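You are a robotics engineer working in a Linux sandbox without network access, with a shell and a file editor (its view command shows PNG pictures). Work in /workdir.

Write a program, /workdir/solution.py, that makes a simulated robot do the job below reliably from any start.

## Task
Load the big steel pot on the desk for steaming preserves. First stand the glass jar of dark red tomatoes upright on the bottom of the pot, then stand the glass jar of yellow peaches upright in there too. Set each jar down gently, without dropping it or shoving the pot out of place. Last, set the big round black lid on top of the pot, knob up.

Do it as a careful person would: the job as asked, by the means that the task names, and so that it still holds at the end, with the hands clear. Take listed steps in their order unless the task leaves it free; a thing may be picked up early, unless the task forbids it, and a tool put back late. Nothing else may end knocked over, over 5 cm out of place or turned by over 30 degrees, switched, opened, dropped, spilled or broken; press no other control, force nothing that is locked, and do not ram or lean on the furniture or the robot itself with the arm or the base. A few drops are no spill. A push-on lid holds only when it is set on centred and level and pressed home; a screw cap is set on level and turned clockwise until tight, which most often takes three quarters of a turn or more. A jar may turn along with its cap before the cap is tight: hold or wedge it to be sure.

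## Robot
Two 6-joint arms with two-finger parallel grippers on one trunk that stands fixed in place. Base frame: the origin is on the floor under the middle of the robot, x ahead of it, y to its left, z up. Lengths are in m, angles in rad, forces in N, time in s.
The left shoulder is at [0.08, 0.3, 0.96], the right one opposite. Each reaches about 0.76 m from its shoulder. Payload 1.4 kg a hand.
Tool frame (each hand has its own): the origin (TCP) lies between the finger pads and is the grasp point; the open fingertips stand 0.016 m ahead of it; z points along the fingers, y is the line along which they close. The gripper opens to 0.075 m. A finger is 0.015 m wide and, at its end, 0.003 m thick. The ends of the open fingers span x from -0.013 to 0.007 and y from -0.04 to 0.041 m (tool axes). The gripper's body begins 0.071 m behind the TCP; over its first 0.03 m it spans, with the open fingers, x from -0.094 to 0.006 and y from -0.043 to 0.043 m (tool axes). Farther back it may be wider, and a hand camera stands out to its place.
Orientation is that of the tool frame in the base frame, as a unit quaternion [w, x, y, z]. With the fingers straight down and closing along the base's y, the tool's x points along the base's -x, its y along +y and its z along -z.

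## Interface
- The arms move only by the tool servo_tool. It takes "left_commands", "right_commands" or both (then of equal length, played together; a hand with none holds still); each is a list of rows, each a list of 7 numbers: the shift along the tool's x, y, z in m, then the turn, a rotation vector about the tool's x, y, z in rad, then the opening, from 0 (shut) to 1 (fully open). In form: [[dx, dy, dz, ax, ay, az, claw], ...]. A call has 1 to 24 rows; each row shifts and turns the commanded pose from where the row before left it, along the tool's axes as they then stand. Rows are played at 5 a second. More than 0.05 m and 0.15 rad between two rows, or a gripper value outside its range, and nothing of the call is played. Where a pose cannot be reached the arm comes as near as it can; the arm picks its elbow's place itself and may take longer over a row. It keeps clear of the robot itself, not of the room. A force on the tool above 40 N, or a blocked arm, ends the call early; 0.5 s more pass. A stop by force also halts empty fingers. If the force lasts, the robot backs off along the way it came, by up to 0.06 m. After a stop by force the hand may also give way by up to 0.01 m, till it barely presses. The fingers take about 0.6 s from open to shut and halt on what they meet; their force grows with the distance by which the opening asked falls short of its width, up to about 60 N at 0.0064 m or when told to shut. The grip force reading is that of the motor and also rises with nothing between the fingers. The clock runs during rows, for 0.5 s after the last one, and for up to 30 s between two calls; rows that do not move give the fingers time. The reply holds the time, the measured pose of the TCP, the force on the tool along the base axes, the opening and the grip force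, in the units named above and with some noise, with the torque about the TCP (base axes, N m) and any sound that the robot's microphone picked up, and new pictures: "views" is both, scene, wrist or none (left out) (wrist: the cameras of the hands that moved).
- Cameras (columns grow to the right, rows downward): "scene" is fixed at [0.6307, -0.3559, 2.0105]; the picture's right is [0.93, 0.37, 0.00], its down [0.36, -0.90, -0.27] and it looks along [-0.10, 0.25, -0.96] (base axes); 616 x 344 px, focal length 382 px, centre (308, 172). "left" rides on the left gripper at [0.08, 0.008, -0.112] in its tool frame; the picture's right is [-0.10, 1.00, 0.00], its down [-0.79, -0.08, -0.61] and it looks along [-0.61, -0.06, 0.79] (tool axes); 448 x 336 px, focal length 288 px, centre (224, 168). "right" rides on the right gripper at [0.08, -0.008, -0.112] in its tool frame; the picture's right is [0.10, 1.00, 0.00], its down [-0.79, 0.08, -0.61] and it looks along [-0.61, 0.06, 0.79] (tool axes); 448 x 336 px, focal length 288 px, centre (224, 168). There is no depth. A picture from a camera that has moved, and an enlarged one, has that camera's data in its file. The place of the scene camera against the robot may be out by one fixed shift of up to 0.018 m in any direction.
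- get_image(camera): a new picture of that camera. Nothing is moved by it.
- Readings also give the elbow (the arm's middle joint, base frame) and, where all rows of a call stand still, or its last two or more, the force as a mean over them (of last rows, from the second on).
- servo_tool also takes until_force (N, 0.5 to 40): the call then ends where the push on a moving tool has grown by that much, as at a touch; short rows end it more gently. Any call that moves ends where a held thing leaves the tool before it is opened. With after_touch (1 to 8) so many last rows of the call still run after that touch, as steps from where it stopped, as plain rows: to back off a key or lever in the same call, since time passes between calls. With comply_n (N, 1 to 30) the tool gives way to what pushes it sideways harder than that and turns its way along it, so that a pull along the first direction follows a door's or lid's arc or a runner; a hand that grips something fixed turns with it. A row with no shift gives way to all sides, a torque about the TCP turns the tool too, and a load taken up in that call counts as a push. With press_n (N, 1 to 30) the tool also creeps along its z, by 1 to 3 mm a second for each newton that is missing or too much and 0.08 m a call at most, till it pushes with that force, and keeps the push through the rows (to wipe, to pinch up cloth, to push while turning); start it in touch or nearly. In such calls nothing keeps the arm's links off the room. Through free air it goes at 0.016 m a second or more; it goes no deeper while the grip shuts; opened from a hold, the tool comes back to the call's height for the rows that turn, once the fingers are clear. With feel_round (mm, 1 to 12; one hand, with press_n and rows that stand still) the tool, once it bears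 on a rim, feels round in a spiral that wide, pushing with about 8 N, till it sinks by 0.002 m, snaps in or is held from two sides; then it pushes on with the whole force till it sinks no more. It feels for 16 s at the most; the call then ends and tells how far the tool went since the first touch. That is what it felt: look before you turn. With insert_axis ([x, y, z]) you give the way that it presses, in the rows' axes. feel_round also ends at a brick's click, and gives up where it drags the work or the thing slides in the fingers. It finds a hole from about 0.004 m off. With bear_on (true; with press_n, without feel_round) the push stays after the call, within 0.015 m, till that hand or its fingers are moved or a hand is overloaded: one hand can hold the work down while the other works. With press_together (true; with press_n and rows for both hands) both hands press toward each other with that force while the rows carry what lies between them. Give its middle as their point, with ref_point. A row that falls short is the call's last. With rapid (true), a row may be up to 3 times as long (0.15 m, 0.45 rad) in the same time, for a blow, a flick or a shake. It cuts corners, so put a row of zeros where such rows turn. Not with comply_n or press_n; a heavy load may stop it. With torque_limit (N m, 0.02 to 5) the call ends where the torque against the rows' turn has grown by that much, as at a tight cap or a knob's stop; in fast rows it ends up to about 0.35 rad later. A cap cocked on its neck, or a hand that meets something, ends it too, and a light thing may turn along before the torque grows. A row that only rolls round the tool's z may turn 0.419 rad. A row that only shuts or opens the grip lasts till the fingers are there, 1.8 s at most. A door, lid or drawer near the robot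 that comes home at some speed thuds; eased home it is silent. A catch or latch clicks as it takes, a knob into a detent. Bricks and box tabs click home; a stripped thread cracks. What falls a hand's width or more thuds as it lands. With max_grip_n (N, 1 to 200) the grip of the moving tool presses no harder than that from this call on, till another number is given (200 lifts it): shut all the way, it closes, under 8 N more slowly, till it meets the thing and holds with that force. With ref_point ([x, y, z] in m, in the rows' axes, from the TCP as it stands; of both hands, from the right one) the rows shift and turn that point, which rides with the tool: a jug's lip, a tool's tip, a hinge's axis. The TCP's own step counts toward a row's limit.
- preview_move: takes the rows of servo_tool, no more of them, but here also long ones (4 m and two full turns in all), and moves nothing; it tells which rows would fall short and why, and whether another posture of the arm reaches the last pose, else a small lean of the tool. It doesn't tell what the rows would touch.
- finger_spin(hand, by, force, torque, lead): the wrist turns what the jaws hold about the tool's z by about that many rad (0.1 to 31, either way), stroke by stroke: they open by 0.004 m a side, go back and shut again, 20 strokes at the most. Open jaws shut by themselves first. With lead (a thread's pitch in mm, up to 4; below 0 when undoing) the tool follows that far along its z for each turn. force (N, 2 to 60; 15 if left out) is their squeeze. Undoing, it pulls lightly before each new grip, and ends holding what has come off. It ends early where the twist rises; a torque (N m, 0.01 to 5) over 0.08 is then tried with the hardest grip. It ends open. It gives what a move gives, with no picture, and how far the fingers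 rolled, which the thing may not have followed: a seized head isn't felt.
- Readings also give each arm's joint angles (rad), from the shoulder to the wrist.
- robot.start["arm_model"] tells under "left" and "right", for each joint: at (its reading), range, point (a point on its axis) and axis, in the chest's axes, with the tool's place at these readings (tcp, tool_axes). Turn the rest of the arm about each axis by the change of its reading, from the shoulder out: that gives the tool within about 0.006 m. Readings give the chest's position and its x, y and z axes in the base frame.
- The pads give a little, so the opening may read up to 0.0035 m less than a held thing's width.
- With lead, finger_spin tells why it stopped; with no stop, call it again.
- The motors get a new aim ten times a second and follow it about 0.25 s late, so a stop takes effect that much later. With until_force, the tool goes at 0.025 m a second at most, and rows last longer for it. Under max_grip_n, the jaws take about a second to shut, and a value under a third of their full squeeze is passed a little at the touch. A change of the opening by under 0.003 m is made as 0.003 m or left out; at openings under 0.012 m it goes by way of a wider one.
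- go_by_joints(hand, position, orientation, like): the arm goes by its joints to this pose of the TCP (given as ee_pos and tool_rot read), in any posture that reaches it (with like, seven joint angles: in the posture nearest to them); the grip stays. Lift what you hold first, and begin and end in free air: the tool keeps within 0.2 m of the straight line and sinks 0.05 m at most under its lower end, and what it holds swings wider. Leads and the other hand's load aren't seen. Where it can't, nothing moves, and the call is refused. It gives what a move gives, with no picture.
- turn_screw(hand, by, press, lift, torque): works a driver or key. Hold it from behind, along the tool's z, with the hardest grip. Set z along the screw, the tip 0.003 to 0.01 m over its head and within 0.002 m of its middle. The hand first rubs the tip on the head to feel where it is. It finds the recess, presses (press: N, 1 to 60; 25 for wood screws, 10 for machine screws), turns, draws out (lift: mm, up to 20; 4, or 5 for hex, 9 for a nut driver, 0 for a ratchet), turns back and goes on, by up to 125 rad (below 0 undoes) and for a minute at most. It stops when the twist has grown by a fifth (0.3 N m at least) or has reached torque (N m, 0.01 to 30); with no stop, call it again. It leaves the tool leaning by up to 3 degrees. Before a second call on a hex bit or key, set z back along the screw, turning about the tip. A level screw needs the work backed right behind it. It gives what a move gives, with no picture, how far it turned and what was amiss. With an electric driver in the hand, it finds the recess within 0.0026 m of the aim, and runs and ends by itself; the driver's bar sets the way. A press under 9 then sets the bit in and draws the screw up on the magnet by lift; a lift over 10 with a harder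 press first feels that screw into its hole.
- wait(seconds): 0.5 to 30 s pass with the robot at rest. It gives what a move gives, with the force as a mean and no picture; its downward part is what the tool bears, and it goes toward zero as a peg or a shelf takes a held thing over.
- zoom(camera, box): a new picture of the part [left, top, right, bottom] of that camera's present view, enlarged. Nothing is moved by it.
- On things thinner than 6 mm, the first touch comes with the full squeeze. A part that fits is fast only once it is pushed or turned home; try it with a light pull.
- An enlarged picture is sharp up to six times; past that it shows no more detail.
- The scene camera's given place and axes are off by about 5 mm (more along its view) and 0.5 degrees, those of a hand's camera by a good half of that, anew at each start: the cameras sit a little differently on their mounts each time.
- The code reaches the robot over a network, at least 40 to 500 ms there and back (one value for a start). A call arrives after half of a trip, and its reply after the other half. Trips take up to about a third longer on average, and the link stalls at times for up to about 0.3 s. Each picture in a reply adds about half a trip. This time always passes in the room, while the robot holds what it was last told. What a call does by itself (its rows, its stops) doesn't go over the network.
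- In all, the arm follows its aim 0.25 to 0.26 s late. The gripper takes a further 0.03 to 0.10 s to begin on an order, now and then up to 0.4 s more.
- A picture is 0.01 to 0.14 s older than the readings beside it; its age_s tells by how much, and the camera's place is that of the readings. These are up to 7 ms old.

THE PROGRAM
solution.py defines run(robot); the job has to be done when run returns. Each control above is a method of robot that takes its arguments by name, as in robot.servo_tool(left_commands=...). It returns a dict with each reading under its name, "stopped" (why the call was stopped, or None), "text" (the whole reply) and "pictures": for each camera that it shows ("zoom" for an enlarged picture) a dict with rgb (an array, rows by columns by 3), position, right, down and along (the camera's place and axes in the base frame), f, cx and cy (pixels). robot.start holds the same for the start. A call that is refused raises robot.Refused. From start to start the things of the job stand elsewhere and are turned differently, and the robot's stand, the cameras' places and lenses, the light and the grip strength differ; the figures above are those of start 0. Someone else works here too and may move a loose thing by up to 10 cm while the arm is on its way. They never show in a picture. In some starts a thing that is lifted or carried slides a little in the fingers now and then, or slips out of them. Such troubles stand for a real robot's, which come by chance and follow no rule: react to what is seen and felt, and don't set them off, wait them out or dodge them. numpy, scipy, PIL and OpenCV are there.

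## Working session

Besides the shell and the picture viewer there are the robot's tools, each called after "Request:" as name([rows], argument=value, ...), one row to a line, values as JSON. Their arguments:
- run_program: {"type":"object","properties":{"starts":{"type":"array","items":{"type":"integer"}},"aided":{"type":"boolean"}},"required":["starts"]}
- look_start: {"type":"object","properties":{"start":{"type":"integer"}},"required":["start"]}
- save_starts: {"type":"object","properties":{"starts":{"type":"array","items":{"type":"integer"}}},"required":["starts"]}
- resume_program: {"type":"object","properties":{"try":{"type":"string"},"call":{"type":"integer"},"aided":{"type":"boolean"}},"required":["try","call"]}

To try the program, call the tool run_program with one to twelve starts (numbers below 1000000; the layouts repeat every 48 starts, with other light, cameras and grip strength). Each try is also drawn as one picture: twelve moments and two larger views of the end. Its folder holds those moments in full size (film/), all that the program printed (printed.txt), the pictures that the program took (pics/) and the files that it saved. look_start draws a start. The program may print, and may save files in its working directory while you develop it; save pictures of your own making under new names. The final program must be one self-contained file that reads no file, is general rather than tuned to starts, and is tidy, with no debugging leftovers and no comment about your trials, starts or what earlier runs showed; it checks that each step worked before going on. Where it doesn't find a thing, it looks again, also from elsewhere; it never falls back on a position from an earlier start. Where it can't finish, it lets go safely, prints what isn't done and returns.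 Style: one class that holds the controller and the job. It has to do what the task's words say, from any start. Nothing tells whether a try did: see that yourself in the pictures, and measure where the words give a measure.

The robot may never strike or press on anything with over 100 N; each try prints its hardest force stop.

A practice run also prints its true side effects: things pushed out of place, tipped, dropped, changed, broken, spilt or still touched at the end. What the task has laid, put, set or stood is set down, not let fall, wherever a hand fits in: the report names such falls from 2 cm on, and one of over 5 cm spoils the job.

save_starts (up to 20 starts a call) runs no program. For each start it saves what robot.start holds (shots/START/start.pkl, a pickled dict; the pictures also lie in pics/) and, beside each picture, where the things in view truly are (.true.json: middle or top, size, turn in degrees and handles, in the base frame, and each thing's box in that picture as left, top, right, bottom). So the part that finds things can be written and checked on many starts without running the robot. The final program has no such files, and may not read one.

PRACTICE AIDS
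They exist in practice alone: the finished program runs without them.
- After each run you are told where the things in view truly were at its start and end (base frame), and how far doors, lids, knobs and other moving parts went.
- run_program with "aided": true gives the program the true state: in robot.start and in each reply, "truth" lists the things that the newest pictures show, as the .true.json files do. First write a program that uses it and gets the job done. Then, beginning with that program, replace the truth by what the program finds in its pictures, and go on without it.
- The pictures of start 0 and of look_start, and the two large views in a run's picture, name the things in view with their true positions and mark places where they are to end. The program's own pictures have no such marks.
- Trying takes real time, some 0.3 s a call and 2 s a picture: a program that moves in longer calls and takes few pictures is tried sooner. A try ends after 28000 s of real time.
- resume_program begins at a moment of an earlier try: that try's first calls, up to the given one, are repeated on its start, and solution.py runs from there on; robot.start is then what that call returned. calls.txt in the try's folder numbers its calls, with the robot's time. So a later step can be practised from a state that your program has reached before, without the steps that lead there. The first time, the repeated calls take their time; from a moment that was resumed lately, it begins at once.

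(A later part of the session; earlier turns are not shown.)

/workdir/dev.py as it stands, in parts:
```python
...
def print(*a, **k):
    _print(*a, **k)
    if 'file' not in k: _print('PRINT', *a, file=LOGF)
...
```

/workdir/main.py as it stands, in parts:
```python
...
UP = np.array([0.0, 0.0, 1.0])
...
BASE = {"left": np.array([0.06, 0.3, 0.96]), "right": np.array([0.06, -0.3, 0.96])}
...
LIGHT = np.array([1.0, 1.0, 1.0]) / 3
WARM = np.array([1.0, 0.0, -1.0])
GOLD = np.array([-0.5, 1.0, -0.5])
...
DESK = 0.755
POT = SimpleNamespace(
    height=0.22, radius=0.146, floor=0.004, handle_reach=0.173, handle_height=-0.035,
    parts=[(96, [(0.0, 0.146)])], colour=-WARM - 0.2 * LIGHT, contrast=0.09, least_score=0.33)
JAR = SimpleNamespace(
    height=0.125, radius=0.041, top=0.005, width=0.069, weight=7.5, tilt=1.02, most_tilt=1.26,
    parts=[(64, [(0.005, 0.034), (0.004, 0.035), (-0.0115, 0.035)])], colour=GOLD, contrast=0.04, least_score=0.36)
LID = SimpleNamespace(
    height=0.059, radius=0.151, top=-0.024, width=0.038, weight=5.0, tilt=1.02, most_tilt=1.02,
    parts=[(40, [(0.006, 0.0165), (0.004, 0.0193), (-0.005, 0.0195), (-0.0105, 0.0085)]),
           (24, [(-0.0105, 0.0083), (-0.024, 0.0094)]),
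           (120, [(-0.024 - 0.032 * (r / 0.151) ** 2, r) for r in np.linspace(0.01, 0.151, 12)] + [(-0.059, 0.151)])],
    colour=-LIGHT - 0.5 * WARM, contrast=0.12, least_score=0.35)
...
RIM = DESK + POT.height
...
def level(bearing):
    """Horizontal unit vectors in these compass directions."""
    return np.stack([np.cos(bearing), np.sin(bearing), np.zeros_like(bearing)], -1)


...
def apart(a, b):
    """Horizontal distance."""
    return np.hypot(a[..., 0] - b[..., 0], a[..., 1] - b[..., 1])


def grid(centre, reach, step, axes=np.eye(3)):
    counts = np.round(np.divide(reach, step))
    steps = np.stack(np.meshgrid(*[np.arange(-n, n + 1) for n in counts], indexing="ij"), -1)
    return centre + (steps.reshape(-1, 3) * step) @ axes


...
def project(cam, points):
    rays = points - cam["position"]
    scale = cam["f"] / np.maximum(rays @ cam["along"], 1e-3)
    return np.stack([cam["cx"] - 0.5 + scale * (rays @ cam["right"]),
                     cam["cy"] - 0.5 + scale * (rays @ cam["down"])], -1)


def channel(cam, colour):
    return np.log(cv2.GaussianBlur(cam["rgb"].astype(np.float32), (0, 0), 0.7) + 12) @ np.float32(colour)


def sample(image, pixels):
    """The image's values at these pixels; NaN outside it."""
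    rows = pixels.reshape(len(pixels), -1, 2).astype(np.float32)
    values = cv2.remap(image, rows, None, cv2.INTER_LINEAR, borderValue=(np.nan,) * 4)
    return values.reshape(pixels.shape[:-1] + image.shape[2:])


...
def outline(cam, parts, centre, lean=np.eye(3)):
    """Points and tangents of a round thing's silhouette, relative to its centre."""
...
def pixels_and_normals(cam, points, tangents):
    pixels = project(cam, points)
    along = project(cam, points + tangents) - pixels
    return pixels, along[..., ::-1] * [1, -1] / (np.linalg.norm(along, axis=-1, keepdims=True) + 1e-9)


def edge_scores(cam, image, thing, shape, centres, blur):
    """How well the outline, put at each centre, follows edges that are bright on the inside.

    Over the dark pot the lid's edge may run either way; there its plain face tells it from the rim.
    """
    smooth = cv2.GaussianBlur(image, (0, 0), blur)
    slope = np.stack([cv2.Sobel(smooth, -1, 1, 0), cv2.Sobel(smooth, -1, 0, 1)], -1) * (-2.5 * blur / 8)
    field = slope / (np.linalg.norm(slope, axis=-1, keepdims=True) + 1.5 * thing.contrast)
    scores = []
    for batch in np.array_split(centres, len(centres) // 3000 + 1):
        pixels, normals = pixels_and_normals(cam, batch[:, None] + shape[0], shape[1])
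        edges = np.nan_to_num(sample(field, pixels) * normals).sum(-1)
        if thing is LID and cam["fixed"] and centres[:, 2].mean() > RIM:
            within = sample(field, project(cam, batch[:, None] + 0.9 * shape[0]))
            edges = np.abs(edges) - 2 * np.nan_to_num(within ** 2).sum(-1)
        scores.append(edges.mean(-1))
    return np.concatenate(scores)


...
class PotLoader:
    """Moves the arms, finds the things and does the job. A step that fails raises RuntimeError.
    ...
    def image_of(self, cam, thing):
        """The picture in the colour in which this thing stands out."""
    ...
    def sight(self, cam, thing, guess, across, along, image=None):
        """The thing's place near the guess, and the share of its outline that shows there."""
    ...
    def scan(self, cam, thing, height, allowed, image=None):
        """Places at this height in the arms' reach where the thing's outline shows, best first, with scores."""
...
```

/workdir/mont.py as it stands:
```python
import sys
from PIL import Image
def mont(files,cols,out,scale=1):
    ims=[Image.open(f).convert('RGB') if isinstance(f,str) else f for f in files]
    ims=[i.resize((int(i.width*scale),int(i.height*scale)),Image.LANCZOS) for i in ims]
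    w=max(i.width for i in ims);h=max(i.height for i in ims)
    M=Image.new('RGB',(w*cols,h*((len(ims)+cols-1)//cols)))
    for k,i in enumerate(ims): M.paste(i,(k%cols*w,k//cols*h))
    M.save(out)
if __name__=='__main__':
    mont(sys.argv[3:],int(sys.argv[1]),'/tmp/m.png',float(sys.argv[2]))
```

View /workdir/runs/027_start2019/film.png

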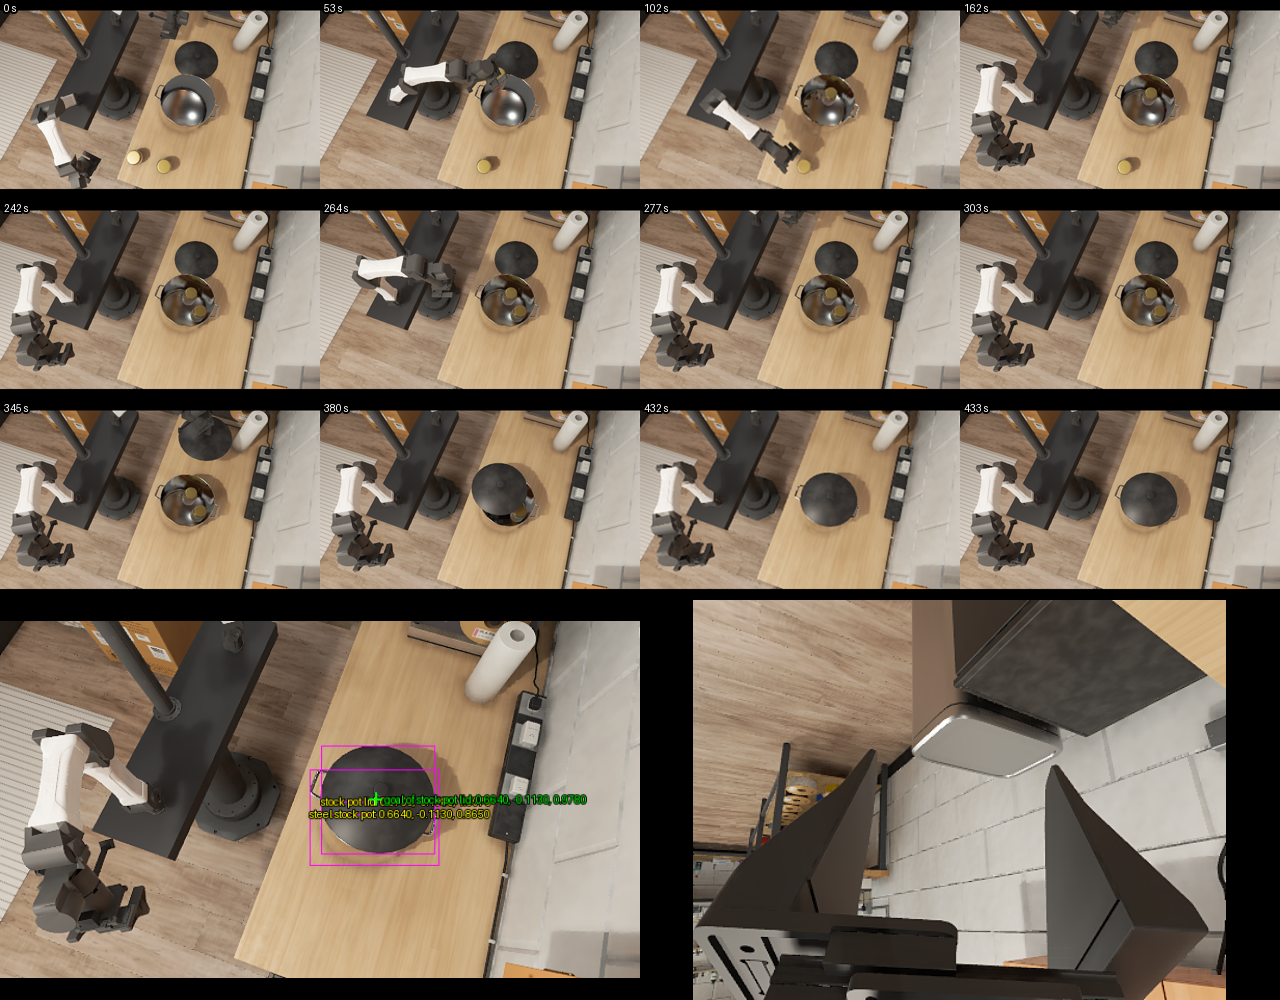

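```bash
cd /workdir && ls runs/027_start2019/pics/*.png | xargs -n1 basename | tr '\n' ' '; cat > rp.py <<'EOF'
import sys, glob, json, os
import numpy as np
from PIL import Image
import main
from main import *
def load(p):
    j=json.load(open(p[:-4]+'.json'))
    cam={k:(np.array(v) if isinstance(v,list) else v) for k,v in j.items()}
    cam['rgb']=np.array(Image.open(p).convert('RGB')); cam['fixed']='scene' in p or 'zoom' in p
    return cam
if __name__=='__main__':
    L=main.PotLoader.__new__(main.PotLoader)
    for p in sorted(glob.glob(sys.argv[1]+'/pics/*_scene.png')):
        cam=load(p)
        f=L.scan(cam,POT,RIM,lambda pl:pl[:,1]<0.3)
        print(os.path.basename(p),[(np.round(a[:2],3).tolist(),round(float(s),2)) for a,s in f])
EOF
echo; python rp.py runs/027_start2019
```

```text
000_left.png 000_right.png 000_scene.png 009_scene.png 010_zoom.png 011_scene.png 015_right.png 016_scene.png 018_right.png 020_right.png 031_scene.png 035_scene.png 050_scene.png 051_scene.png 053_scene.png 055_scene.png 057_scene.png 058_left.png 060_left.png 063_scene.png 067_right.png 068_scene.png 070_right.png 072_right.png 084_scene.png 104_scene.png 106_scene.png 108_scene.png 110_scene.png 111_left.png 113_left.png 115_scene.png 116_scene.png 119_right.png 120_scene.png 122_right.png 132_scene.png 135_scene.png 151_scene.png 152_scene.png 153_zoom.png 154_scene.png 156_scene.png 158_scene.png 160_scene.png 161_left.png 163_left.png 165_left.png 168_scene.png 170_scene.png 172_scene.png 173_right.png 175_right.png 177_right.png 179_scene.png 180_zoom.png 181_scene.png 183_scene.png 185_scene.png 187_scene.png 188_left.png 190_left.png 192_left.png 195_scene.png 197_scene.png 199_scene.png 200_right.png 202_right.png 204_right.png 206_scene.png 207_zoom.png 208_scene.png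 210_scene.png 212_scene.png 214_scene.png 215_left.png 219_left.png 220_scene.png 222_left.png 224_left.png 226_left.png 236_scene.png 239_zoom.png 240_scene.png 249_zoom.png 257_scene.png 258_zoom.png 259_scene.png 263_right.png 265_right.png 276_zoom.png 277_scene.png 285_zoom.png 293_scene.png 294_zoom.png 295_scene.png 
000_scene.png [([0.655, -0.115], 0.55), ([0.665, 0.125], 0.21), ([0.265, -0.24], 0.17)]
009_scene.png [([0.655, -0.115], 0.55), ([0.62, 0.115], 0.21), ([0.27, -0.24], 0.16)]
011_scene.png [([0.655, -0.115], 0.55), ([0.62, 0.115], 0.21), ([0.27, -0.245], 0.16)]
016_scene.png [([0.655, -0.115], 0.55), ([0.665, 0.125], 0.21), ([0.26, -0.22], 0.18)]
031_scene.png [([0.655, -0.115], 0.56), ([0.615, 0.12], 0.21), ([0.27, -0.24], 0.18)]
035_scene.png [([0.655, -0.11], 0.48), ([0.625, 0.11], 0.24), ([0.66, 0.18], 0.18)]
050_scene.png [([0.66, -0.11], 0.31), ([0.62, 0.115], 0.23), ([0.635, 0.175], 0.21)]
051_scene.png [([0.66, -0.11], 0.31), ([0.62, 0.115], 0.23), ([0.625, 0.175], 0.2)]
053_scene.png [([0.66, -0.11], 0.31), ([0.62, 0.115], 0.23), ([0.635, 0.175], 0.2)]
055_scene.png [([0.66, -0.11], 0.31), ([0.62, 0.115], 0.23), ([0.63, 0.175], 0.2)]
057_scene.png [([0.66, -0.11], 0.31), ([0.62, 0.115], 0.23), ([0.63, 0.175], 0.2)]
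063_scene.png [([0.66, -0.11], 0.31), ([0.62, 0.115], 0.23), ([0.635, 0.175], 0.2)]
068_scene.png [([0.66, -0.11], 0.3), ([0.62, 0.115], 0.24), ([0.63, 0.175], 0.2)]
084_scene.png [([0.655, -0.11], 0.3), ([0.62, 0.115], 0.23), ([0.63, 0.175], 0.2)]
104_scene.png [([0.66, -0.11], 0.31), ([0.62, 0.115], 0.24), ([0.63, 0.175], 0.2)]
106_scene.png [([0.66, -0.11], 0.31), ([0.62, 0.115], 0.23), ([0.635, 0.175], 0.2)]
108_scene.png [([0.66, -0.11], 0.31), ([0.62, 0.115], 0.24), ([0.635, 0.175], 0.2)]
110_scene.png [([0.66, -0.11], 0.3), ([0.62, 0.115], 0.23), ([0.63, 0.175], 0.2)]
115_scene.png [([0.66, -0.11], 0.31), ([0.62, 0.115], 0.23), ([0.635, 0.175], 0.2)]
116_scene.png [([0.66, -0.11], 0.31), ([0.62, 0.115], 0.23), ([0.635, 0.175], 0.2)]
120_scene.png [([0.66, -0.11], 0.3), ([0.62, 0.115], 0.23), ([0.635, 0.175], 0.2)]
132_scene.png [([0.655, -0.11], 0.3), ([0.62, 0.115], 0.23), ([0.63, 0.175], 0.2)]
135_scene.png [([0.66, -0.115], 0.29), ([0.615, 0.12], 0.23), ([0.67, 0.145], 0.18)]
151_scene.png [([0.66, -0.11], 0.29), ([0.62, 0.115], 0.24), ([0.635, 0.175], 0.21)]
152_scene.png [([0.66, -0.11], 0.29), ([0.62, 0.115], 0.23), ([0.63, 0.175], 0.2)]
154_scene.png [([0.66, -0.11], 0.29), ([0.62, 0.115], 0.23), ([0.63, 0.175], 0.2)]
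156_scene.png [([0.66, -0.11], 0.29), ([0.62, 0.115], 0.23), ([0.635, 0.175], 0.2)]
158_scene.png [([0.66, -0.11], 0.29), ([0.62, 0.115], 0.24), ([0.63, 0.175], 0.2)]
160_scene.png [([0.66, -0.11], 0.29), ([0.62, 0.115], 0.23), ([0.635, 0.175], 0.2)]
168_scene.png [([0.66, -0.11], 0.29), ([0.62, 0.115], 0.24), ([0.635, 0.175], 0.2)]
170_scene.png [([0.66, -0.115], 0.28), ([0.62, 0.115], 0.24), ([0.63, 0.175], 0.2)]
172_scene.png [([0.66, -0.11], 0.29), ([0.62, 0.115], 0.23), ([0.63, 0.175], 0.21)]
179_scene.png [([0.66, -0.11], 0.29), ([0.62, 0.115], 0.23), ([0.635, 0.175], 0.2)]
181_scene.png [([0.66, -0.11], 0.29), ([0.62, 0.115], 0.23), ([0.635, 0.175], 0.2)]
183_scene.png [([0.66, -0.11], 0.29), ([0.62, 0.115], 0.23), ([0.635, 0.175], 0.2)]
185_scene.png [([0.66, -0.11], 0.29), ([0.62, 0.115], 0.24), ([0.625, 0.175], 0.2)]
187_scene.png [([0.66, -0.11], 0.29), ([0.62, 0.115], 0.23), ([0.63, 0.175], 0.2)]
195_scene.png [([0.66, -0.11], 0.29), ([0.62, 0.115], 0.24), ([0.635, 0.175], 0.2)]
197_scene.png [([0.66, -0.11], 0.27), ([0.62, 0.115], 0.24), ([0.635, 0.175], 0.2)]
199_scene.png [([0.66, -0.11], 0.29), ([0.62, 0.115], 0.23), ([0.635, 0.175], 0.21)]
206_scene.png [([0.66, -0.11], 0.29), ([0.62, 0.115], 0.24), ([0.625, 0.175], 0.2)]
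208_scene.png [([0.66, -0.11], 0.29), ([0.62, 0.115], 0.23), ([0.635, 0.175], 0.21)]
210_scene.png [([0.66, -0.11], 0.29), ([0.62, 0.115], 0.22), ([0.63, 0.175], 0.2)]
212_scene.png [([0.66, -0.11], 0.29), ([0.62, 0.115], 0.24), ([0.635, 0.175], 0.2)]
214_scene.png [([0.66, -0.11], 0.29), ([0.62, 0.115], 0.23), ([0.63, 0.175], 0.2)]
220_scene.png [([0.66, -0.11], 0.29), ([0.62, 0.115], 0.22), ([0.635, 0.175], 0.21)]
236_scene.png [([0.66, -0.11], 0.34), ([0.64, 0.29], 0.32), ([0.265, -0.24], 0.16)]
240_scene.png [([0.66, -0.11], 0.32), ([0.57, -0.035], 0.3), ([0.265, -0.24], 0.16)]
257_scene.png [([0.595, -0.06], 0.41), ([0.66, -0.11], 0.3), ([0.265, -0.24], 0.17)]
259_scene.png [([0.595, -0.06], 0.42), ([0.66, -0.11], 0.31), ([0.265, -0.24], 0.16)]
277_scene.png [([0.66, -0.105], 0.34), ([0.285, -0.195], 0.14), ([0.62, -0.06], 0.13)]
293_scene.png [([0.66, -0.105], 0.54), ([0.27, -0.245], 0.16), ([0.3, -0.19], 0.14)]
295_scene.png [([0.66, -0.105], 0.54), ([0.265, -0.24], 0.16), ([0.305, -0.195], 0.13)]
```

```bash
cd /workdir && cat > v1.py <<'EOF'
from rp import *
from mont import mont
d='runs/027_start2019/pics/'
ims=[]
for n in ['011_scene','050_scene','152_scene']:
    cam=load(d+n+'.png')
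    px=project(cam,np.array([0.66,-0.113,RIM])+0.21*level(np.linspace(0,6.3,24)))
    box=tuple(np.r_[px.min(0),px.max(0)].round().astype(int))
    ims.append(Image.fromarray(cam['rgb']).crop(box).resize((420,420),Image.BICUBIC))
for n in ['011_scene','050_scene','152_scene']:
    cam=load(d+n+'.png')
    c=channel(cam,POT.colour); c=np.clip((c-np.median(c))*300+128,0,255).astype(np.uint8)
    ims.append(Image.fromarray(c).convert('RGB').crop(box).resize((420,420),Image.BICUBIC))
mont(ims,3,'/tmp/m.png')
EOF
python v1.py
cat > ps.py <<'EOF'
from rp import *
from multiprocessing import Pool
def one(d):
    L=main.PotLoader.__new__(main.PotLoader)
    pics=sorted(glob.glob(d+'/pics/*.png'))
    zooms=[p for p in pics if 'zoom' in p]
    sc=[p for p in pics if 'scene' in p and p<zooms[1]]
    out=[]
    p0=None
    for p in (sc[1],sc[-1]):
        cam=load(p)
        f=L.scan(cam,POT,RIM,(lambda pl:pl[:,1]<0.3) if p0 is None else (lambda pl:apart(pl,p0)<0.14))
        if p0 is None: p0=f[0][0]
        out+=[f[0][1],f[1][1],apart(f[0][0],p0)*1000]
    return d,np.round(out,2)
if __name__=='__main__':
    dirs=[d for r in sys.argv[1:] for d in sorted(glob.glob(f'runs/{r}_start*'))]
    res=Pool(4).map(one,dirs)
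    for d,o in sorted(res,key=lambda r:r[1][3])[:25]: print(d,o)
EOF
nproc; python ps.py 016 017 018 021 024 025 026 027
```

```text
2
runs/027_start2019 [0.55 0.21 0.   0.28 0.12 7.07]
runs/027_start2055 [0.61 0.18 0.   0.31 0.14 0.  ]
runs/017_start1051 [0.53 0.2  0.   0.32 0.14 0.  ]
runs/017_start1046 [0.58 0.24 0.   0.33 0.13 0.  ]
runs/024_start2048 [0.62 0.23 0.   0.33 0.17 7.07]
runs/025_start2024 [0.54 0.19 0.   0.33 0.1  0.  ]
runs/016_start509 [0.51 0.19 0.   0.34 0.14 5.  ]
runs/027_start2039 [0.58 0.2  0.   0.34 0.13 7.07]
runs/027_start2059 [0.55 0.17 0.   0.34 0.15 7.07]
runs/016_start511 [0.59 0.21 0.   0.37 0.14 0.  ]
runs/021_start24 [0.4  0.16 0.   0.37 0.16 0.  ]
runs/025_start2061 [0.59 0.21 0.   0.37 0.16 5.  ]
runs/025_start2049 [0.57 0.21 0.   0.38 0.13 5.  ]
runs/027_start2027 [0.6  0.22 0.   0.38 0.12 0.  ]
runs/027_start2035 [0.6  0.24 0.   0.38 0.14 0.  ]
runs/016_start22 [0.62 0.21 0.   0.39 0.17 5.  ]
runs/025_start2029 [0.47 0.22 0.   0.39 0.14 0.  ]
runs/018_start1080 [0.6  0.23 0.   0.42 0.13 0.  ]
runs/018_start1052 [0.65 0.25 0.   0.43 0.14 5.  ]
runs/025_start2045 [0.55 0.2  0.   0.43 0.16 5.  ]
runs/026_start2026 [0.64 0.23 0.   0.43 0.14 0.  ]
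runs/016_start514 [0.56 0.19 0.   0.44 0.12 0.  ]
runs/017_start1027 [0.6  0.23 0.   0.44 0.12 5.  ]
runs/017_start1028 [0.64 0.21 0.   0.44 0.14 0.  ]
runs/024_start2028 [0.63 0.23 0.   0.44 0.15 5.  ]
```

View /tmp/m.png

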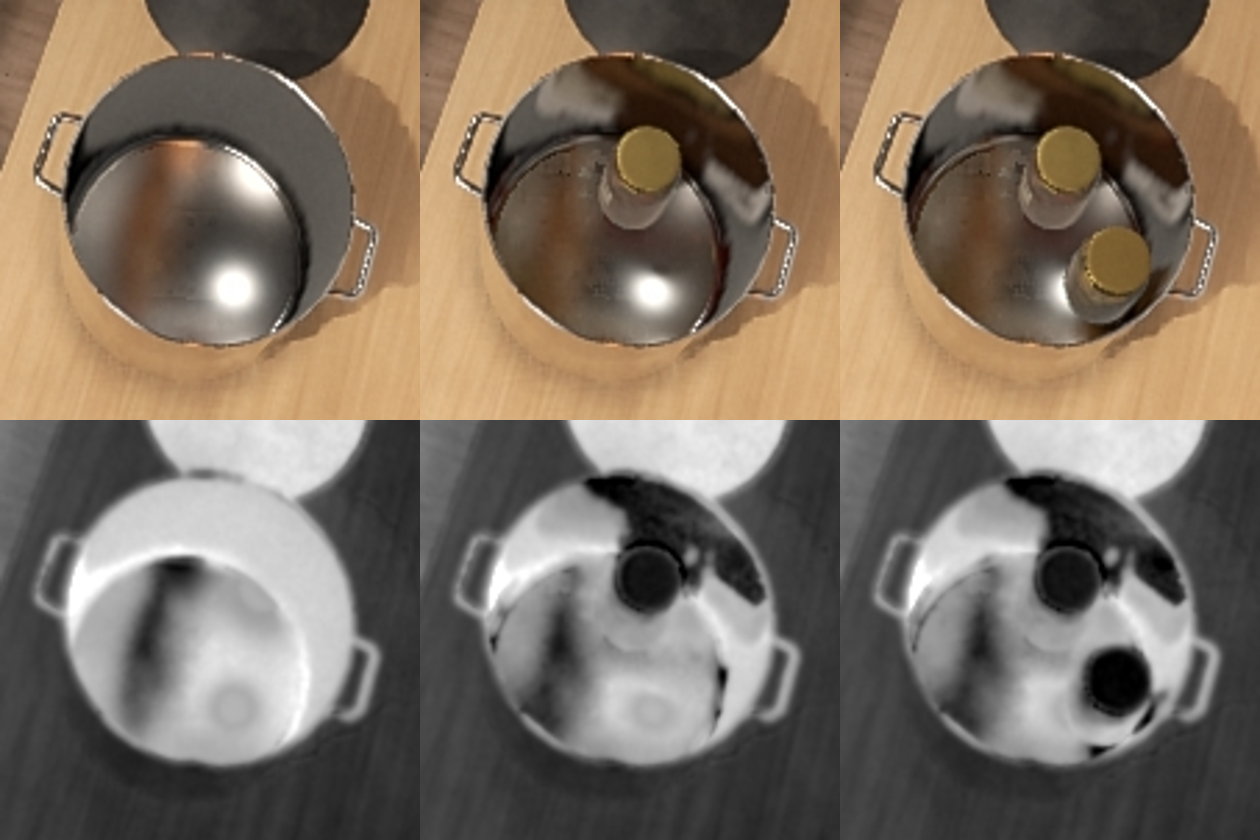

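```bash
cd /workdir && cat > ps2.py <<'EOF'
from rp import *
import pickle
from multiprocessing import Pool
def rim_edges(cam,image,places,contrast):
    middle=places.mean(0)
    blur=max(0.8,0.6*0.005*cam['f']/np.linalg.norm(middle-cam['position']))
    shape=outline(cam,[(40,POT.parts[-1][1])],middle)
    smooth=cv2.GaussianBlur(image,(0,0),blur)
    slope=np.stack([cv2.Sobel(smooth,-1,1,0),cv2.Sobel(smooth,-1,0,1)],-1)*(-2.5*blur/8)
    field=slope/(np.linalg.norm(slope,axis=-1,keepdims=True)+1.5*contrast)
    pixels,normals=pixels_and_normals(cam,places[:,None]+shape[0],shape[1])
    return np.nan_to_num(sample(field,pixels)*normals).sum(-1)
VAR=[(w,k) for w in (0.2,0.5,1.0,2.0) for k in ('plain','rect')]
def one(d):
    L=main.PotLoader.__new__(main.PotLoader)
    pics=sorted(glob.glob(d+'/pics/*.png'))
    zooms=[p for p in pics if 'zoom' in p]
    sc=[p for p in pics if 'scene' in p and p<zooms[1]]
    cam=load(sc[1]); p0=L.scan(cam,POT,RIM,lambda pl:pl[:,1]<0.3)[0][0]
    p0=L.sight(load(zooms[0]),POT,p0,0.025,0.03)[0]
    out={}
    for tag,p in (('first',sc[1]),('last',sc[-1])):
        cam=load(p)
        places=grid(np.array([0.57,-0.15,RIM]),[0.32,0.66,0],[0.005,0.005,0.01])
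        px=project(cam,places)
        ok=(px>0).all(1)&(px<cam['rgb'].shape[1::-1]).all(1)
        places=places[ok&((places[:,1]<0.3) if tag=='first' else (apart(places,p0)<0.14))]
        dist=apart(places,p0)
        for w in (0.2,0.5,1.0,2.0):
            e=rim_edges(cam,channel(cam,-WARM-w*LIGHT),places,0.09*(1+w)/1.2)
            for k in ('plain','rect'):
                s=(e if k=='plain' else np.maximum(e,0)).mean(-1)
                near=dist<0.03
                i=np.where(near,s,-9).argmax()
                out[tag,w,k]=(s[i],s[~near].max(),dist[i]*1000)
    return d,out
if __name__=='__main__':
    dirs=[d for r in sys.argv[1:] for d in sorted(glob.glob(f'runs/{r}_start*'))]
    res=Pool(2).map(one,dirs)
    for tag in ('first','last'):
        for w,k in VAR:
            a=np.array([o[tag,w,k] for d,o in res])
            print(tag,w,k,'true min %.2f p10 %.2f | false max %.2f | margin min %.2f | err mean %.1f max %.1f'%(a[:,0].min(),np.percentile(a[:,0],10),a[:,1].max(),(a[:,0]-a[:,1]).min(),a[:,2].mean(),a[:,2].max()))
EOF
time python ps2.py 016 017 018 021 024 025 026 027
```

```text
first 0.2 plain true min 0.40 p10 0.57 | false max 0.27 | margin min 0.22 | err mean 2.2 max 6.0
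first 0.2 rect true min 0.40 p10 0.57 | false max 0.28 | margin min 0.19 | err mean 2.2 max 4.4
first 0.5 plain true min 0.40 p10 0.56 | false max 0.33 | margin min 0.18 | err mean 2.4 max 6.4
first 0.5 rect true min 0.43 p10 0.56 | false max 0.33 | margin min 0.19 | err mean 2.2 max 6.4
first 1.0 plain true min 0.40 p10 0.52 | false max 0.36 | margin min 0.16 | err mean 2.6 max 6.4
first 1.0 rect true min 0.45 p10 0.52 | false max 0.36 | margin min 0.18 | err mean 2.5 max 6.4
first 2.0 plain true min 0.38 p10 0.46 | false max 0.38 | margin min 0.13 | err mean 3.1 max 13.2
first 2.0 rect true min 0.42 p10 0.48 | false max 0.39 | margin min 0.13 | err mean 2.7 max 6.4
last 0.2 plain true min 0.29 p10 0.37 | false max 0.30 | margin min 0.09 | err mean 2.6 max 5.8
last 0.2 rect true min 0.38 p10 0.42 | false max 0.31 | margin min 0.15 | err mean 2.4 max 5.8
last 0.5 plain true min 0.39 p10 0.46 | false max 0.35 | margin min 0.17 | err mean 2.3 max 9.4
last 0.5 rect true min 0.43 p10 0.50 | false max 0.36 | margin min 0.19 | err mean 2.4 max 5.4
last 1.0 plain true min 0.41 p10 0.52 | false max 0.38 | margin min 0.16 | err mean 2.6 max 13.2
last 1.0 rect true min 0.46 p10 0.54 | false max 0.40 | margin min 0.17 | err mean 2.4 max 5.7
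last 2.0 plain true min 0.42 p10 0.53 | false max 0.41 | margin min 0.14 | err mean 2.7 max 13.2
last 2.0 rect true min 0.47 p10 0.54 | false max 0.42 | margin min 0.15 | err mean 2.7 max 6.5
real	0m41.868s
user	1m6.092s
sys	0m4.369s
```

```bash
cd /workdir && cp main.py main_v24.py && python - <<'EOF'
s=open('main.py').read()
s=s.replace('''    Over the dark pot the lid's edge may run either way; there its plain face tells it from the rim.
    """''','''    What the pot's wall mirrors may turn its edge round, which does not count against it. Over the
    dark pot the lid's edge may run either way; there its plain face tells it from the rim.
    """''')
s=s.replace('''        if thing is LID and cam["fixed"] and centres[:, 2].mean() > RIM:
''','''        if thing is POT:
            edges = np.maximum(edges, 0)
        elif thing is LID and cam["fixed"] and centres[:, 2].mean() > RIM:
''')
open('main.py','w').write(s)
EOF
diff main_v24.py main.py
cat > ps3.py <<'EOF'
"""Replay: every scene picture that the program uses to check the pot, with the pot known."""
from rp import *
from multiprocessing import Pool
def one(d):
    L=main.PotLoader.__new__(main.PotLoader)
    pics=sorted(glob.glob(d+'/pics/*.png'))
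    zooms=[p for p in pics if 'zoom' in p]
    sc=[p for p in pics if 'scene' in p]
    cam=load(sc[1]); p0=L.scan(cam,POT,RIM,lambda pl:pl[:,1]<0.3)[0][0]
    p0=L.sight(load(zooms[0]),POT,p0,0.025,0.03)[0]
    out=[]
    for k,p in enumerate(pics):
        if 'scene' not in p or p<zooms[0]: continue
        cam=load(p); image=L.image_of(cam,POT); tag='open'
        if p>zooms[1]:
            above=L.scan(cam,LID,RIM+LID.height,lambda pl:apart(pl,p0)<0.14)[0]
            if above[1]>0.2 or 'zoom' in pics[k-1]:
                if 'zoom' not in pics[k-1]: continue
                z=load(pics[k-1])
                ray=z['along']+z['right']*(z['rgb'].shape[1]/2-z['cx'])/z['f']+z['down']*(z['rgb'].shape[0]/2-z['cy'])/z['f']
                best=None
                for h in (RIM+LID.height,RIM+LID.height+0.03):
                    g=z['position']+ray*(h-z['position'][2])/ray[2]
                    if apart(g,p0)<0.16:
                        r=L.sight(z,LID,g,0.025,0.03)
                        if best is None or r[1]>best[1]: best=r
                if best is not None:
                    edge=best[0]-LID.height*UP+(LID.radius+0.012)*level(np.linspace(0,2*np.pi,48))
                    cv2.fillConvexPoly(image,project(cam,edge).round().astype(np.int32),np.nan); tag='masked'
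        pl,s=L.scan(cam,POT,RIM,lambda pl:apart(pl,p0)<0.14,image)[0]
        out.append((p,tag,float(s),float(apart(pl,p0)*1000)))
    return out
if __name__=='__main__':
    dirs=[d for r in sys.argv[1:] for d in sorted(glob.glob(f'runs/{r}_start*'))]
    res=sum(Pool(2).map(one,dirs),[])
    for tag in ('open','masked'):
        r=[x for x in res if x[1]==tag]
        print(tag,len(r),'under threshold',sum(x[2]<0.33 for x in r),'false moves',sum(x[2]>=0.33 and x[3]>8 for x in r))
        print('  worst far ones',[(x[0][5:],round(x[2],2),round(x[3])) for x in sorted([x for x in r if x[3]>8],key=lambda x:-x[2])[:6]])
        if tag=='open': print('  lowest',[(x[0][5:],round(x[2],2),round(x[3])) for x in sorted(r,key=lambda x:x[2])[:10]])
EOF
time timeout 560 python ps3.py 017 024 025 026 027
```

```text
248c248,249
<     Over the dark pot the lid's edge may run either way; there its plain face tells it from the rim.
---
>     What the pot's wall mirrors may turn its edge round, which does not count against it. Over the
>     dark pot the lid's edge may run either way; there its plain face tells it from the rim.
257c258,260
<         if thing is LID and cam["fixed"] and centres[:, 2].mean() > RIM:
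---
>         if thing is POT:
>             edges = np.maximum(edges, 0)
>         elif thing is LID and cam["fixed"] and centres[:, 2].mean() > RIM:
open 1025 under threshold 0 false moves 0
  worst far ones []
  lowest [('017_start1051/pics/087_scene.png', 0.35, 2), ('027_start2019/pics/135_scene.png', 0.37, 7), ('027_start2055/pics/075_scene.png', 0.37, 4), ('027_start2047/pics/084_scene.png', 0.38, 3), ('027_start2043/pics/080_scene.png', 0.38, 4), ('027_start2019/pics/170_scene.png', 0.39, 6), ('027_start2059/pics/082_scene.png', 0.39, 5), ('027_start2019/pics/197_scene.png', 0.39, 6), ('027_start2019/pics/199_scene.png', 0.39, 3), ('027_start2059/pics/078_scene.png', 0.39, 5)]
masked 335 under threshold 335 false moves 0
  worst far ones [('024_start2048/pics/144_scene.png', 0.16, 9), ('024_start2048/pics/146_scene.png', 0.13, 9), ('017_start1018/pics/149_scene.png', 0.12, 9), ('025_start2033/pics/121_scene.png', 0.11, 140), ('025_start2033/pics/127_scene.png', 0.11, 140), ('025_start2033/pics/153_scene.png', 0.11, 140)]
real	1m18.296s
user	1m38.416s
sys	0m12.193s
```

```bash
cd /workdir && cat > mg.py <<'EOF'
"""Margins of the other detectors on saved pictures."""
from rp import *
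from multiprocessing import Pool
def one(d):
    L=main.PotLoader.__new__(main.PotLoader)
    pics=sorted(glob.glob(d+'/pics/*.png'))
    num=lambda p:int(os.path.basename(p)[:3])
    zooms=[p for p in pics if 'zoom' in p]
    sc=[p for p in pics if 'scene' in p]
    cam=load(sc[1]); p0=L.scan(cam,POT,RIM,lambda pl:pl[:,1]<0.3)[0][0]
    p0=L.sight(load(zooms[0]),POT,p0,0.025,0.03)[0]
    o={}
    j=L.scan(cam,JAR,DESK+JAR.height,lambda pl:(apart(pl,p0)>0.18)&(apart(pl,BASE['right'])<0.78))
    o['jar desk true']=j[1][1]; o['jar desk false']=j[2][1]
    last=load([p for p in sc if p<zooms[1]][-1])
    inside=lambda pl:apart(pl,p0)<POT.radius-JAR.radius+0.005
    j=L.scan(last,JAR,DESK+POT.floor+JAR.height,inside,channel(last,GOLD))
    o['jar pot true']=j[1][1]; o['jar pot false']=j[2][1]
    o['jar wall gap']=min(POT.radius-0.004-JAR.radius-apart(x[0],p0) for x in j[:2])*1000
    o['jar-jar gap']=(apart(j[0][0],j[1][0])-2*JAR.radius)*1000
    beside=lambda pl:(apart(pl,p0)>0.2)&(np.abs(pl[:,0]-0.6)<0.2)
    o['lid desk true']=L.scan(last,LID,DESK+LID.height,beside)[0][1]
    end=load(sc[-1])
    o['lid desk false']=L.scan(end,LID,DESK+LID.height,beside)[0][1]
    o['lid pot true']=L.scan(end,LID,RIM+LID.height,lambda pl:apart(pl,p0)<0.14)[0][1]
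    o['lid pot false']=L.scan(last,LID,RIM+LID.height,lambda pl:apart(pl,p0)<0.14)[0][1]
    n=[num(p) for p in sc]
    o['sweeps']=sum(1 for a,b,c in zip(pics,pics[1:],pics[2:]) if all('scene' in x for x in (a,b,c)) and num(b)-num(a)==2 and num(c)-num(b)==2)
    return d,o
if __name__=='__main__':
    dirs=[d for r in sys.argv[1:] for d in sorted(glob.glob(f'runs/{r}_start*'))]
    res=Pool(2).map(one,dirs)
    for k in res[0][1]:
        r=sorted(res,key=lambda x:x[1][k],reverse='false' in k or k=='sweeps')
        print(k,[(d.split('start')[1],round(float(o[k]),2)) for d,o in r[:6]])
EOF
time python mg.py 024 025 026 027; python chk.py 026; cp /tmp/m.png /tmp/m26.png; python chk.py 027; cp /tmp/m.png /tmp/m27.png
```

```text
jar desk true [('2028', 0.4), ('2050', 0.4), ('2039', 0.41), ('2047', 0.41), ('2043', 0.41), ('2053', 0.41)]
jar desk false [('2037', 0.22), ('2016', 0.21), ('2061', 0.21), ('2023', 0.2), ('2017', 0.2), ('2034', 0.2)]
jar pot true [('2027', 0.08), ('2056', 0.41), ('2016', 0.42), ('2037', 0.43), ('2017', 0.44), ('2025', 0.46)]
jar pot false [('2039', 0.23), ('2059', 0.21), ('2035', 0.21), ('2057', 0.19), ('2031', 0.19), ('2061', 0.18)]
jar wall gap [('2023', 6.07), ('2019', 6.72), ('2057', 7.42), ('2017', 8.68), ('2025', 8.98), ('2043', 10.55)]
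jar-jar gap [('2027', -20.81), ('2043', 29.0), ('2025', 30.73), ('2031', 32.16), ('2040', 41.69), ('2056', 42.78)]
lid desk true [('2029', 0.59), ('2019', 0.61), ('2055', 0.64), ('2061', 0.65), ('2039', 0.67), ('2024', 0.69)]
lid desk false [('2019', 0.21), ('2017', 0.2), ('2055', 0.19), ('2025', 0.18), ('2016', 0.18), ('2028', 0.18)]
lid pot true [('2033', 0.56), ('2045', 0.56), ('2027', 0.58), ('2024', 0.58), ('2035', 0.58), ('2051', 0.6)]
lid pot false [('2021', 0.18), ('2031', 0.15), ('2040', 0.14), ('2025', 0.14), ('2029', 0.13), ('2055', 0.13)]
sweeps [('2019', 12.0), ('2027', 6.0), ('2055', 3.0), ('2048', 2.0), ('2016', 0.0), ('2020', 0.0)]
real	0m19.208s
user	0m29.155s
sys	0m2.414s
```

View /tmp/m26.png

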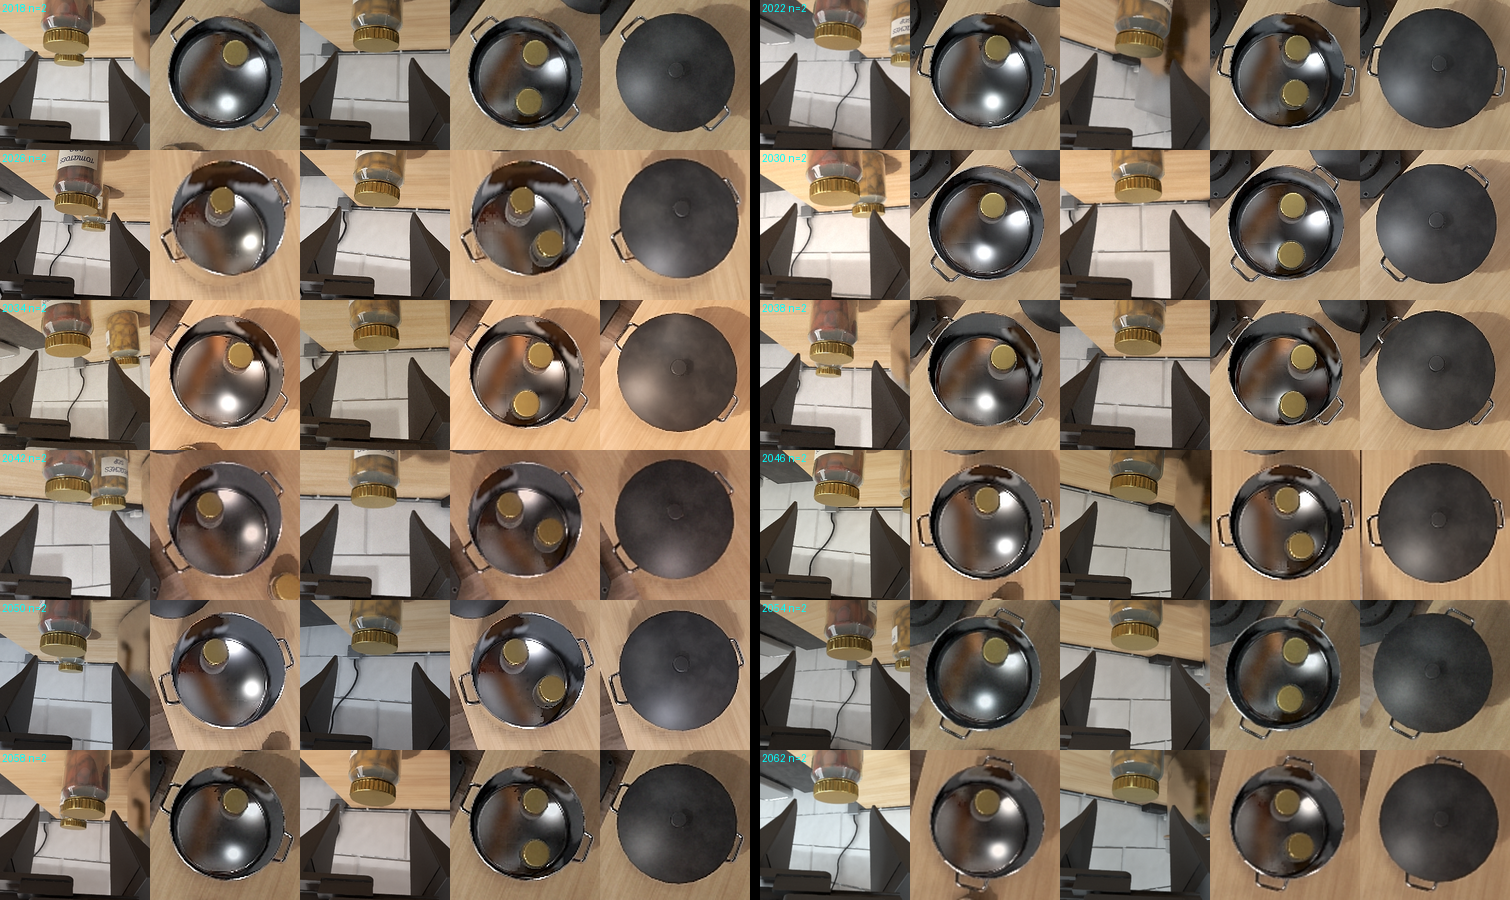

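View /tmp/m27.png

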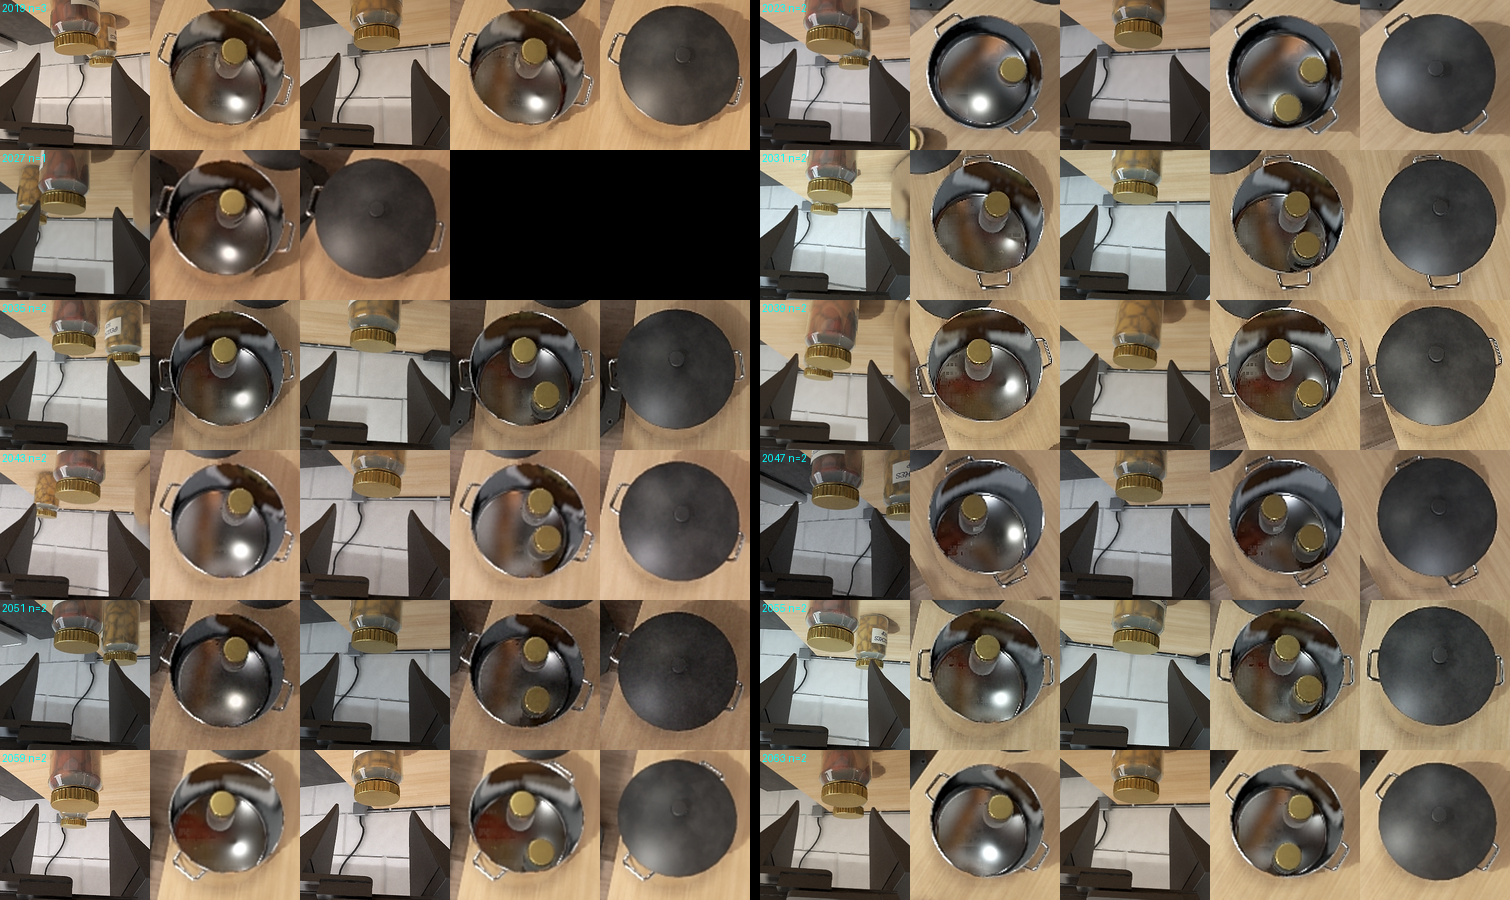

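View /workdir/runs/027_start2027/film.png

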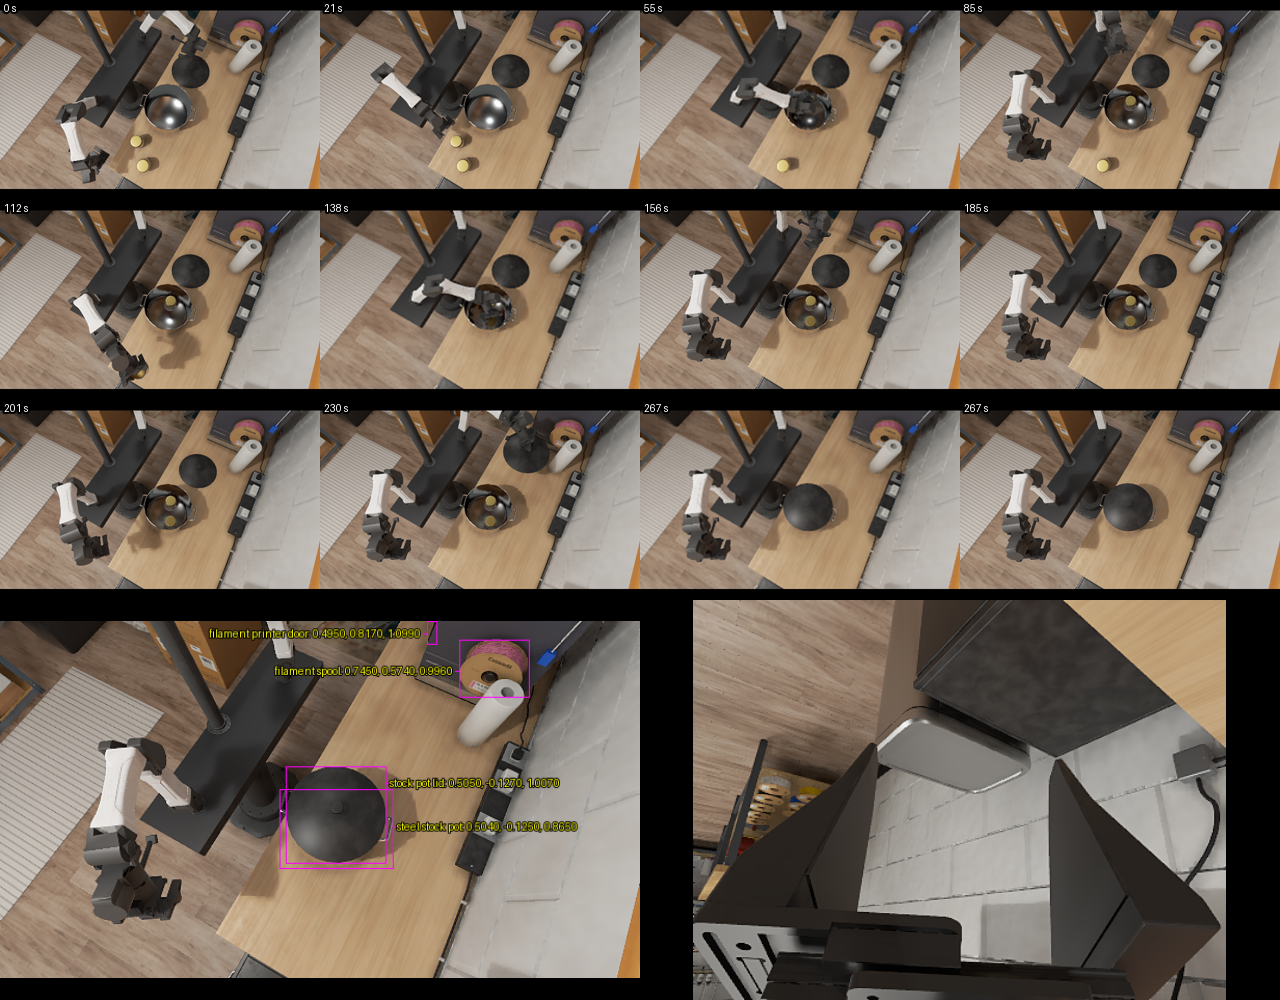

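```bash
cd /workdir && for s in 027_start2027 027_start2055 024_start2048; do ls runs/$s/pics/*.png | xargs -n1 basename | sed 's/.png//' | tr '\n' ' '; echo; echo; done
```

```text
000_left 000_right 000_scene 009_scene 010_zoom 011_scene 015_right 016_scene 018_right 028_scene 032_scene 050_scene 051_scene 053_scene 055_scene 057_scene 058_left 060_scene 064_right 065_scene 067_right 077_scene 081_scene 082_zoom 083_scene 085_scene 102_scene 103_scene 104_zoom 105_scene 107_scene 109_scene 111_scene 112_left 114_left 116_left 120_scene 122_scene 126_left 130_scene 131_zoom 132_scene 134_scene 136_scene 138_scene 139_left 141_left 143_left 146_scene 148_scene 152_left 153_scene 155_left 165_scene 168_zoom 169_scene 177_zoom 179_zoom 182_zoom 191_scene 192_zoom 193_scene 

000_left 000_right 000_scene 009_scene 010_zoom 011_scene 015_right 016_scene 018_right 029_scene 033_scene 051_scene 052_scene 053_scene 057_right 058_scene 060_right 062_right 073_scene 075_scene 091_scene 092_scene 093_zoom 094_scene 096_scene 098_scene 100_scene 101_left 103_left 105_left 109_scene 111_scene 113_scene 114_right 119_left 120_scene 122_left 124_left 134_scene 135_zoom 138_zoom 139_scene 141_zoom 142_scene 144_zoom 145_scene 147_zoom 148_scene 157_zoom 159_zoom 161_zoom 169_scene 170_zoom 171_scene 

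000_left 000_right 000_scene 009_scene 010_zoom 011_scene 015_right 016_scene 018_right 020_right 031_scene 035_scene 052_scene 053_scene 054_scene 058_right 059_scene 061_right 073_scene 075_scene 091_scene 092_scene 093_zoom 094_scene 096_scene 098_scene 100_scene 105_left 106_scene 108_left 117_scene 120_zoom 121_scene 123_zoom 124_scene 126_zoom 127_scene 136_zoom 144_scene 145_zoom 146_scene 149_right 151_right 162_zoom 163_scene 165_zoom 166_scene 174_zoom 181_scene 182_zoom 183_scene 
```

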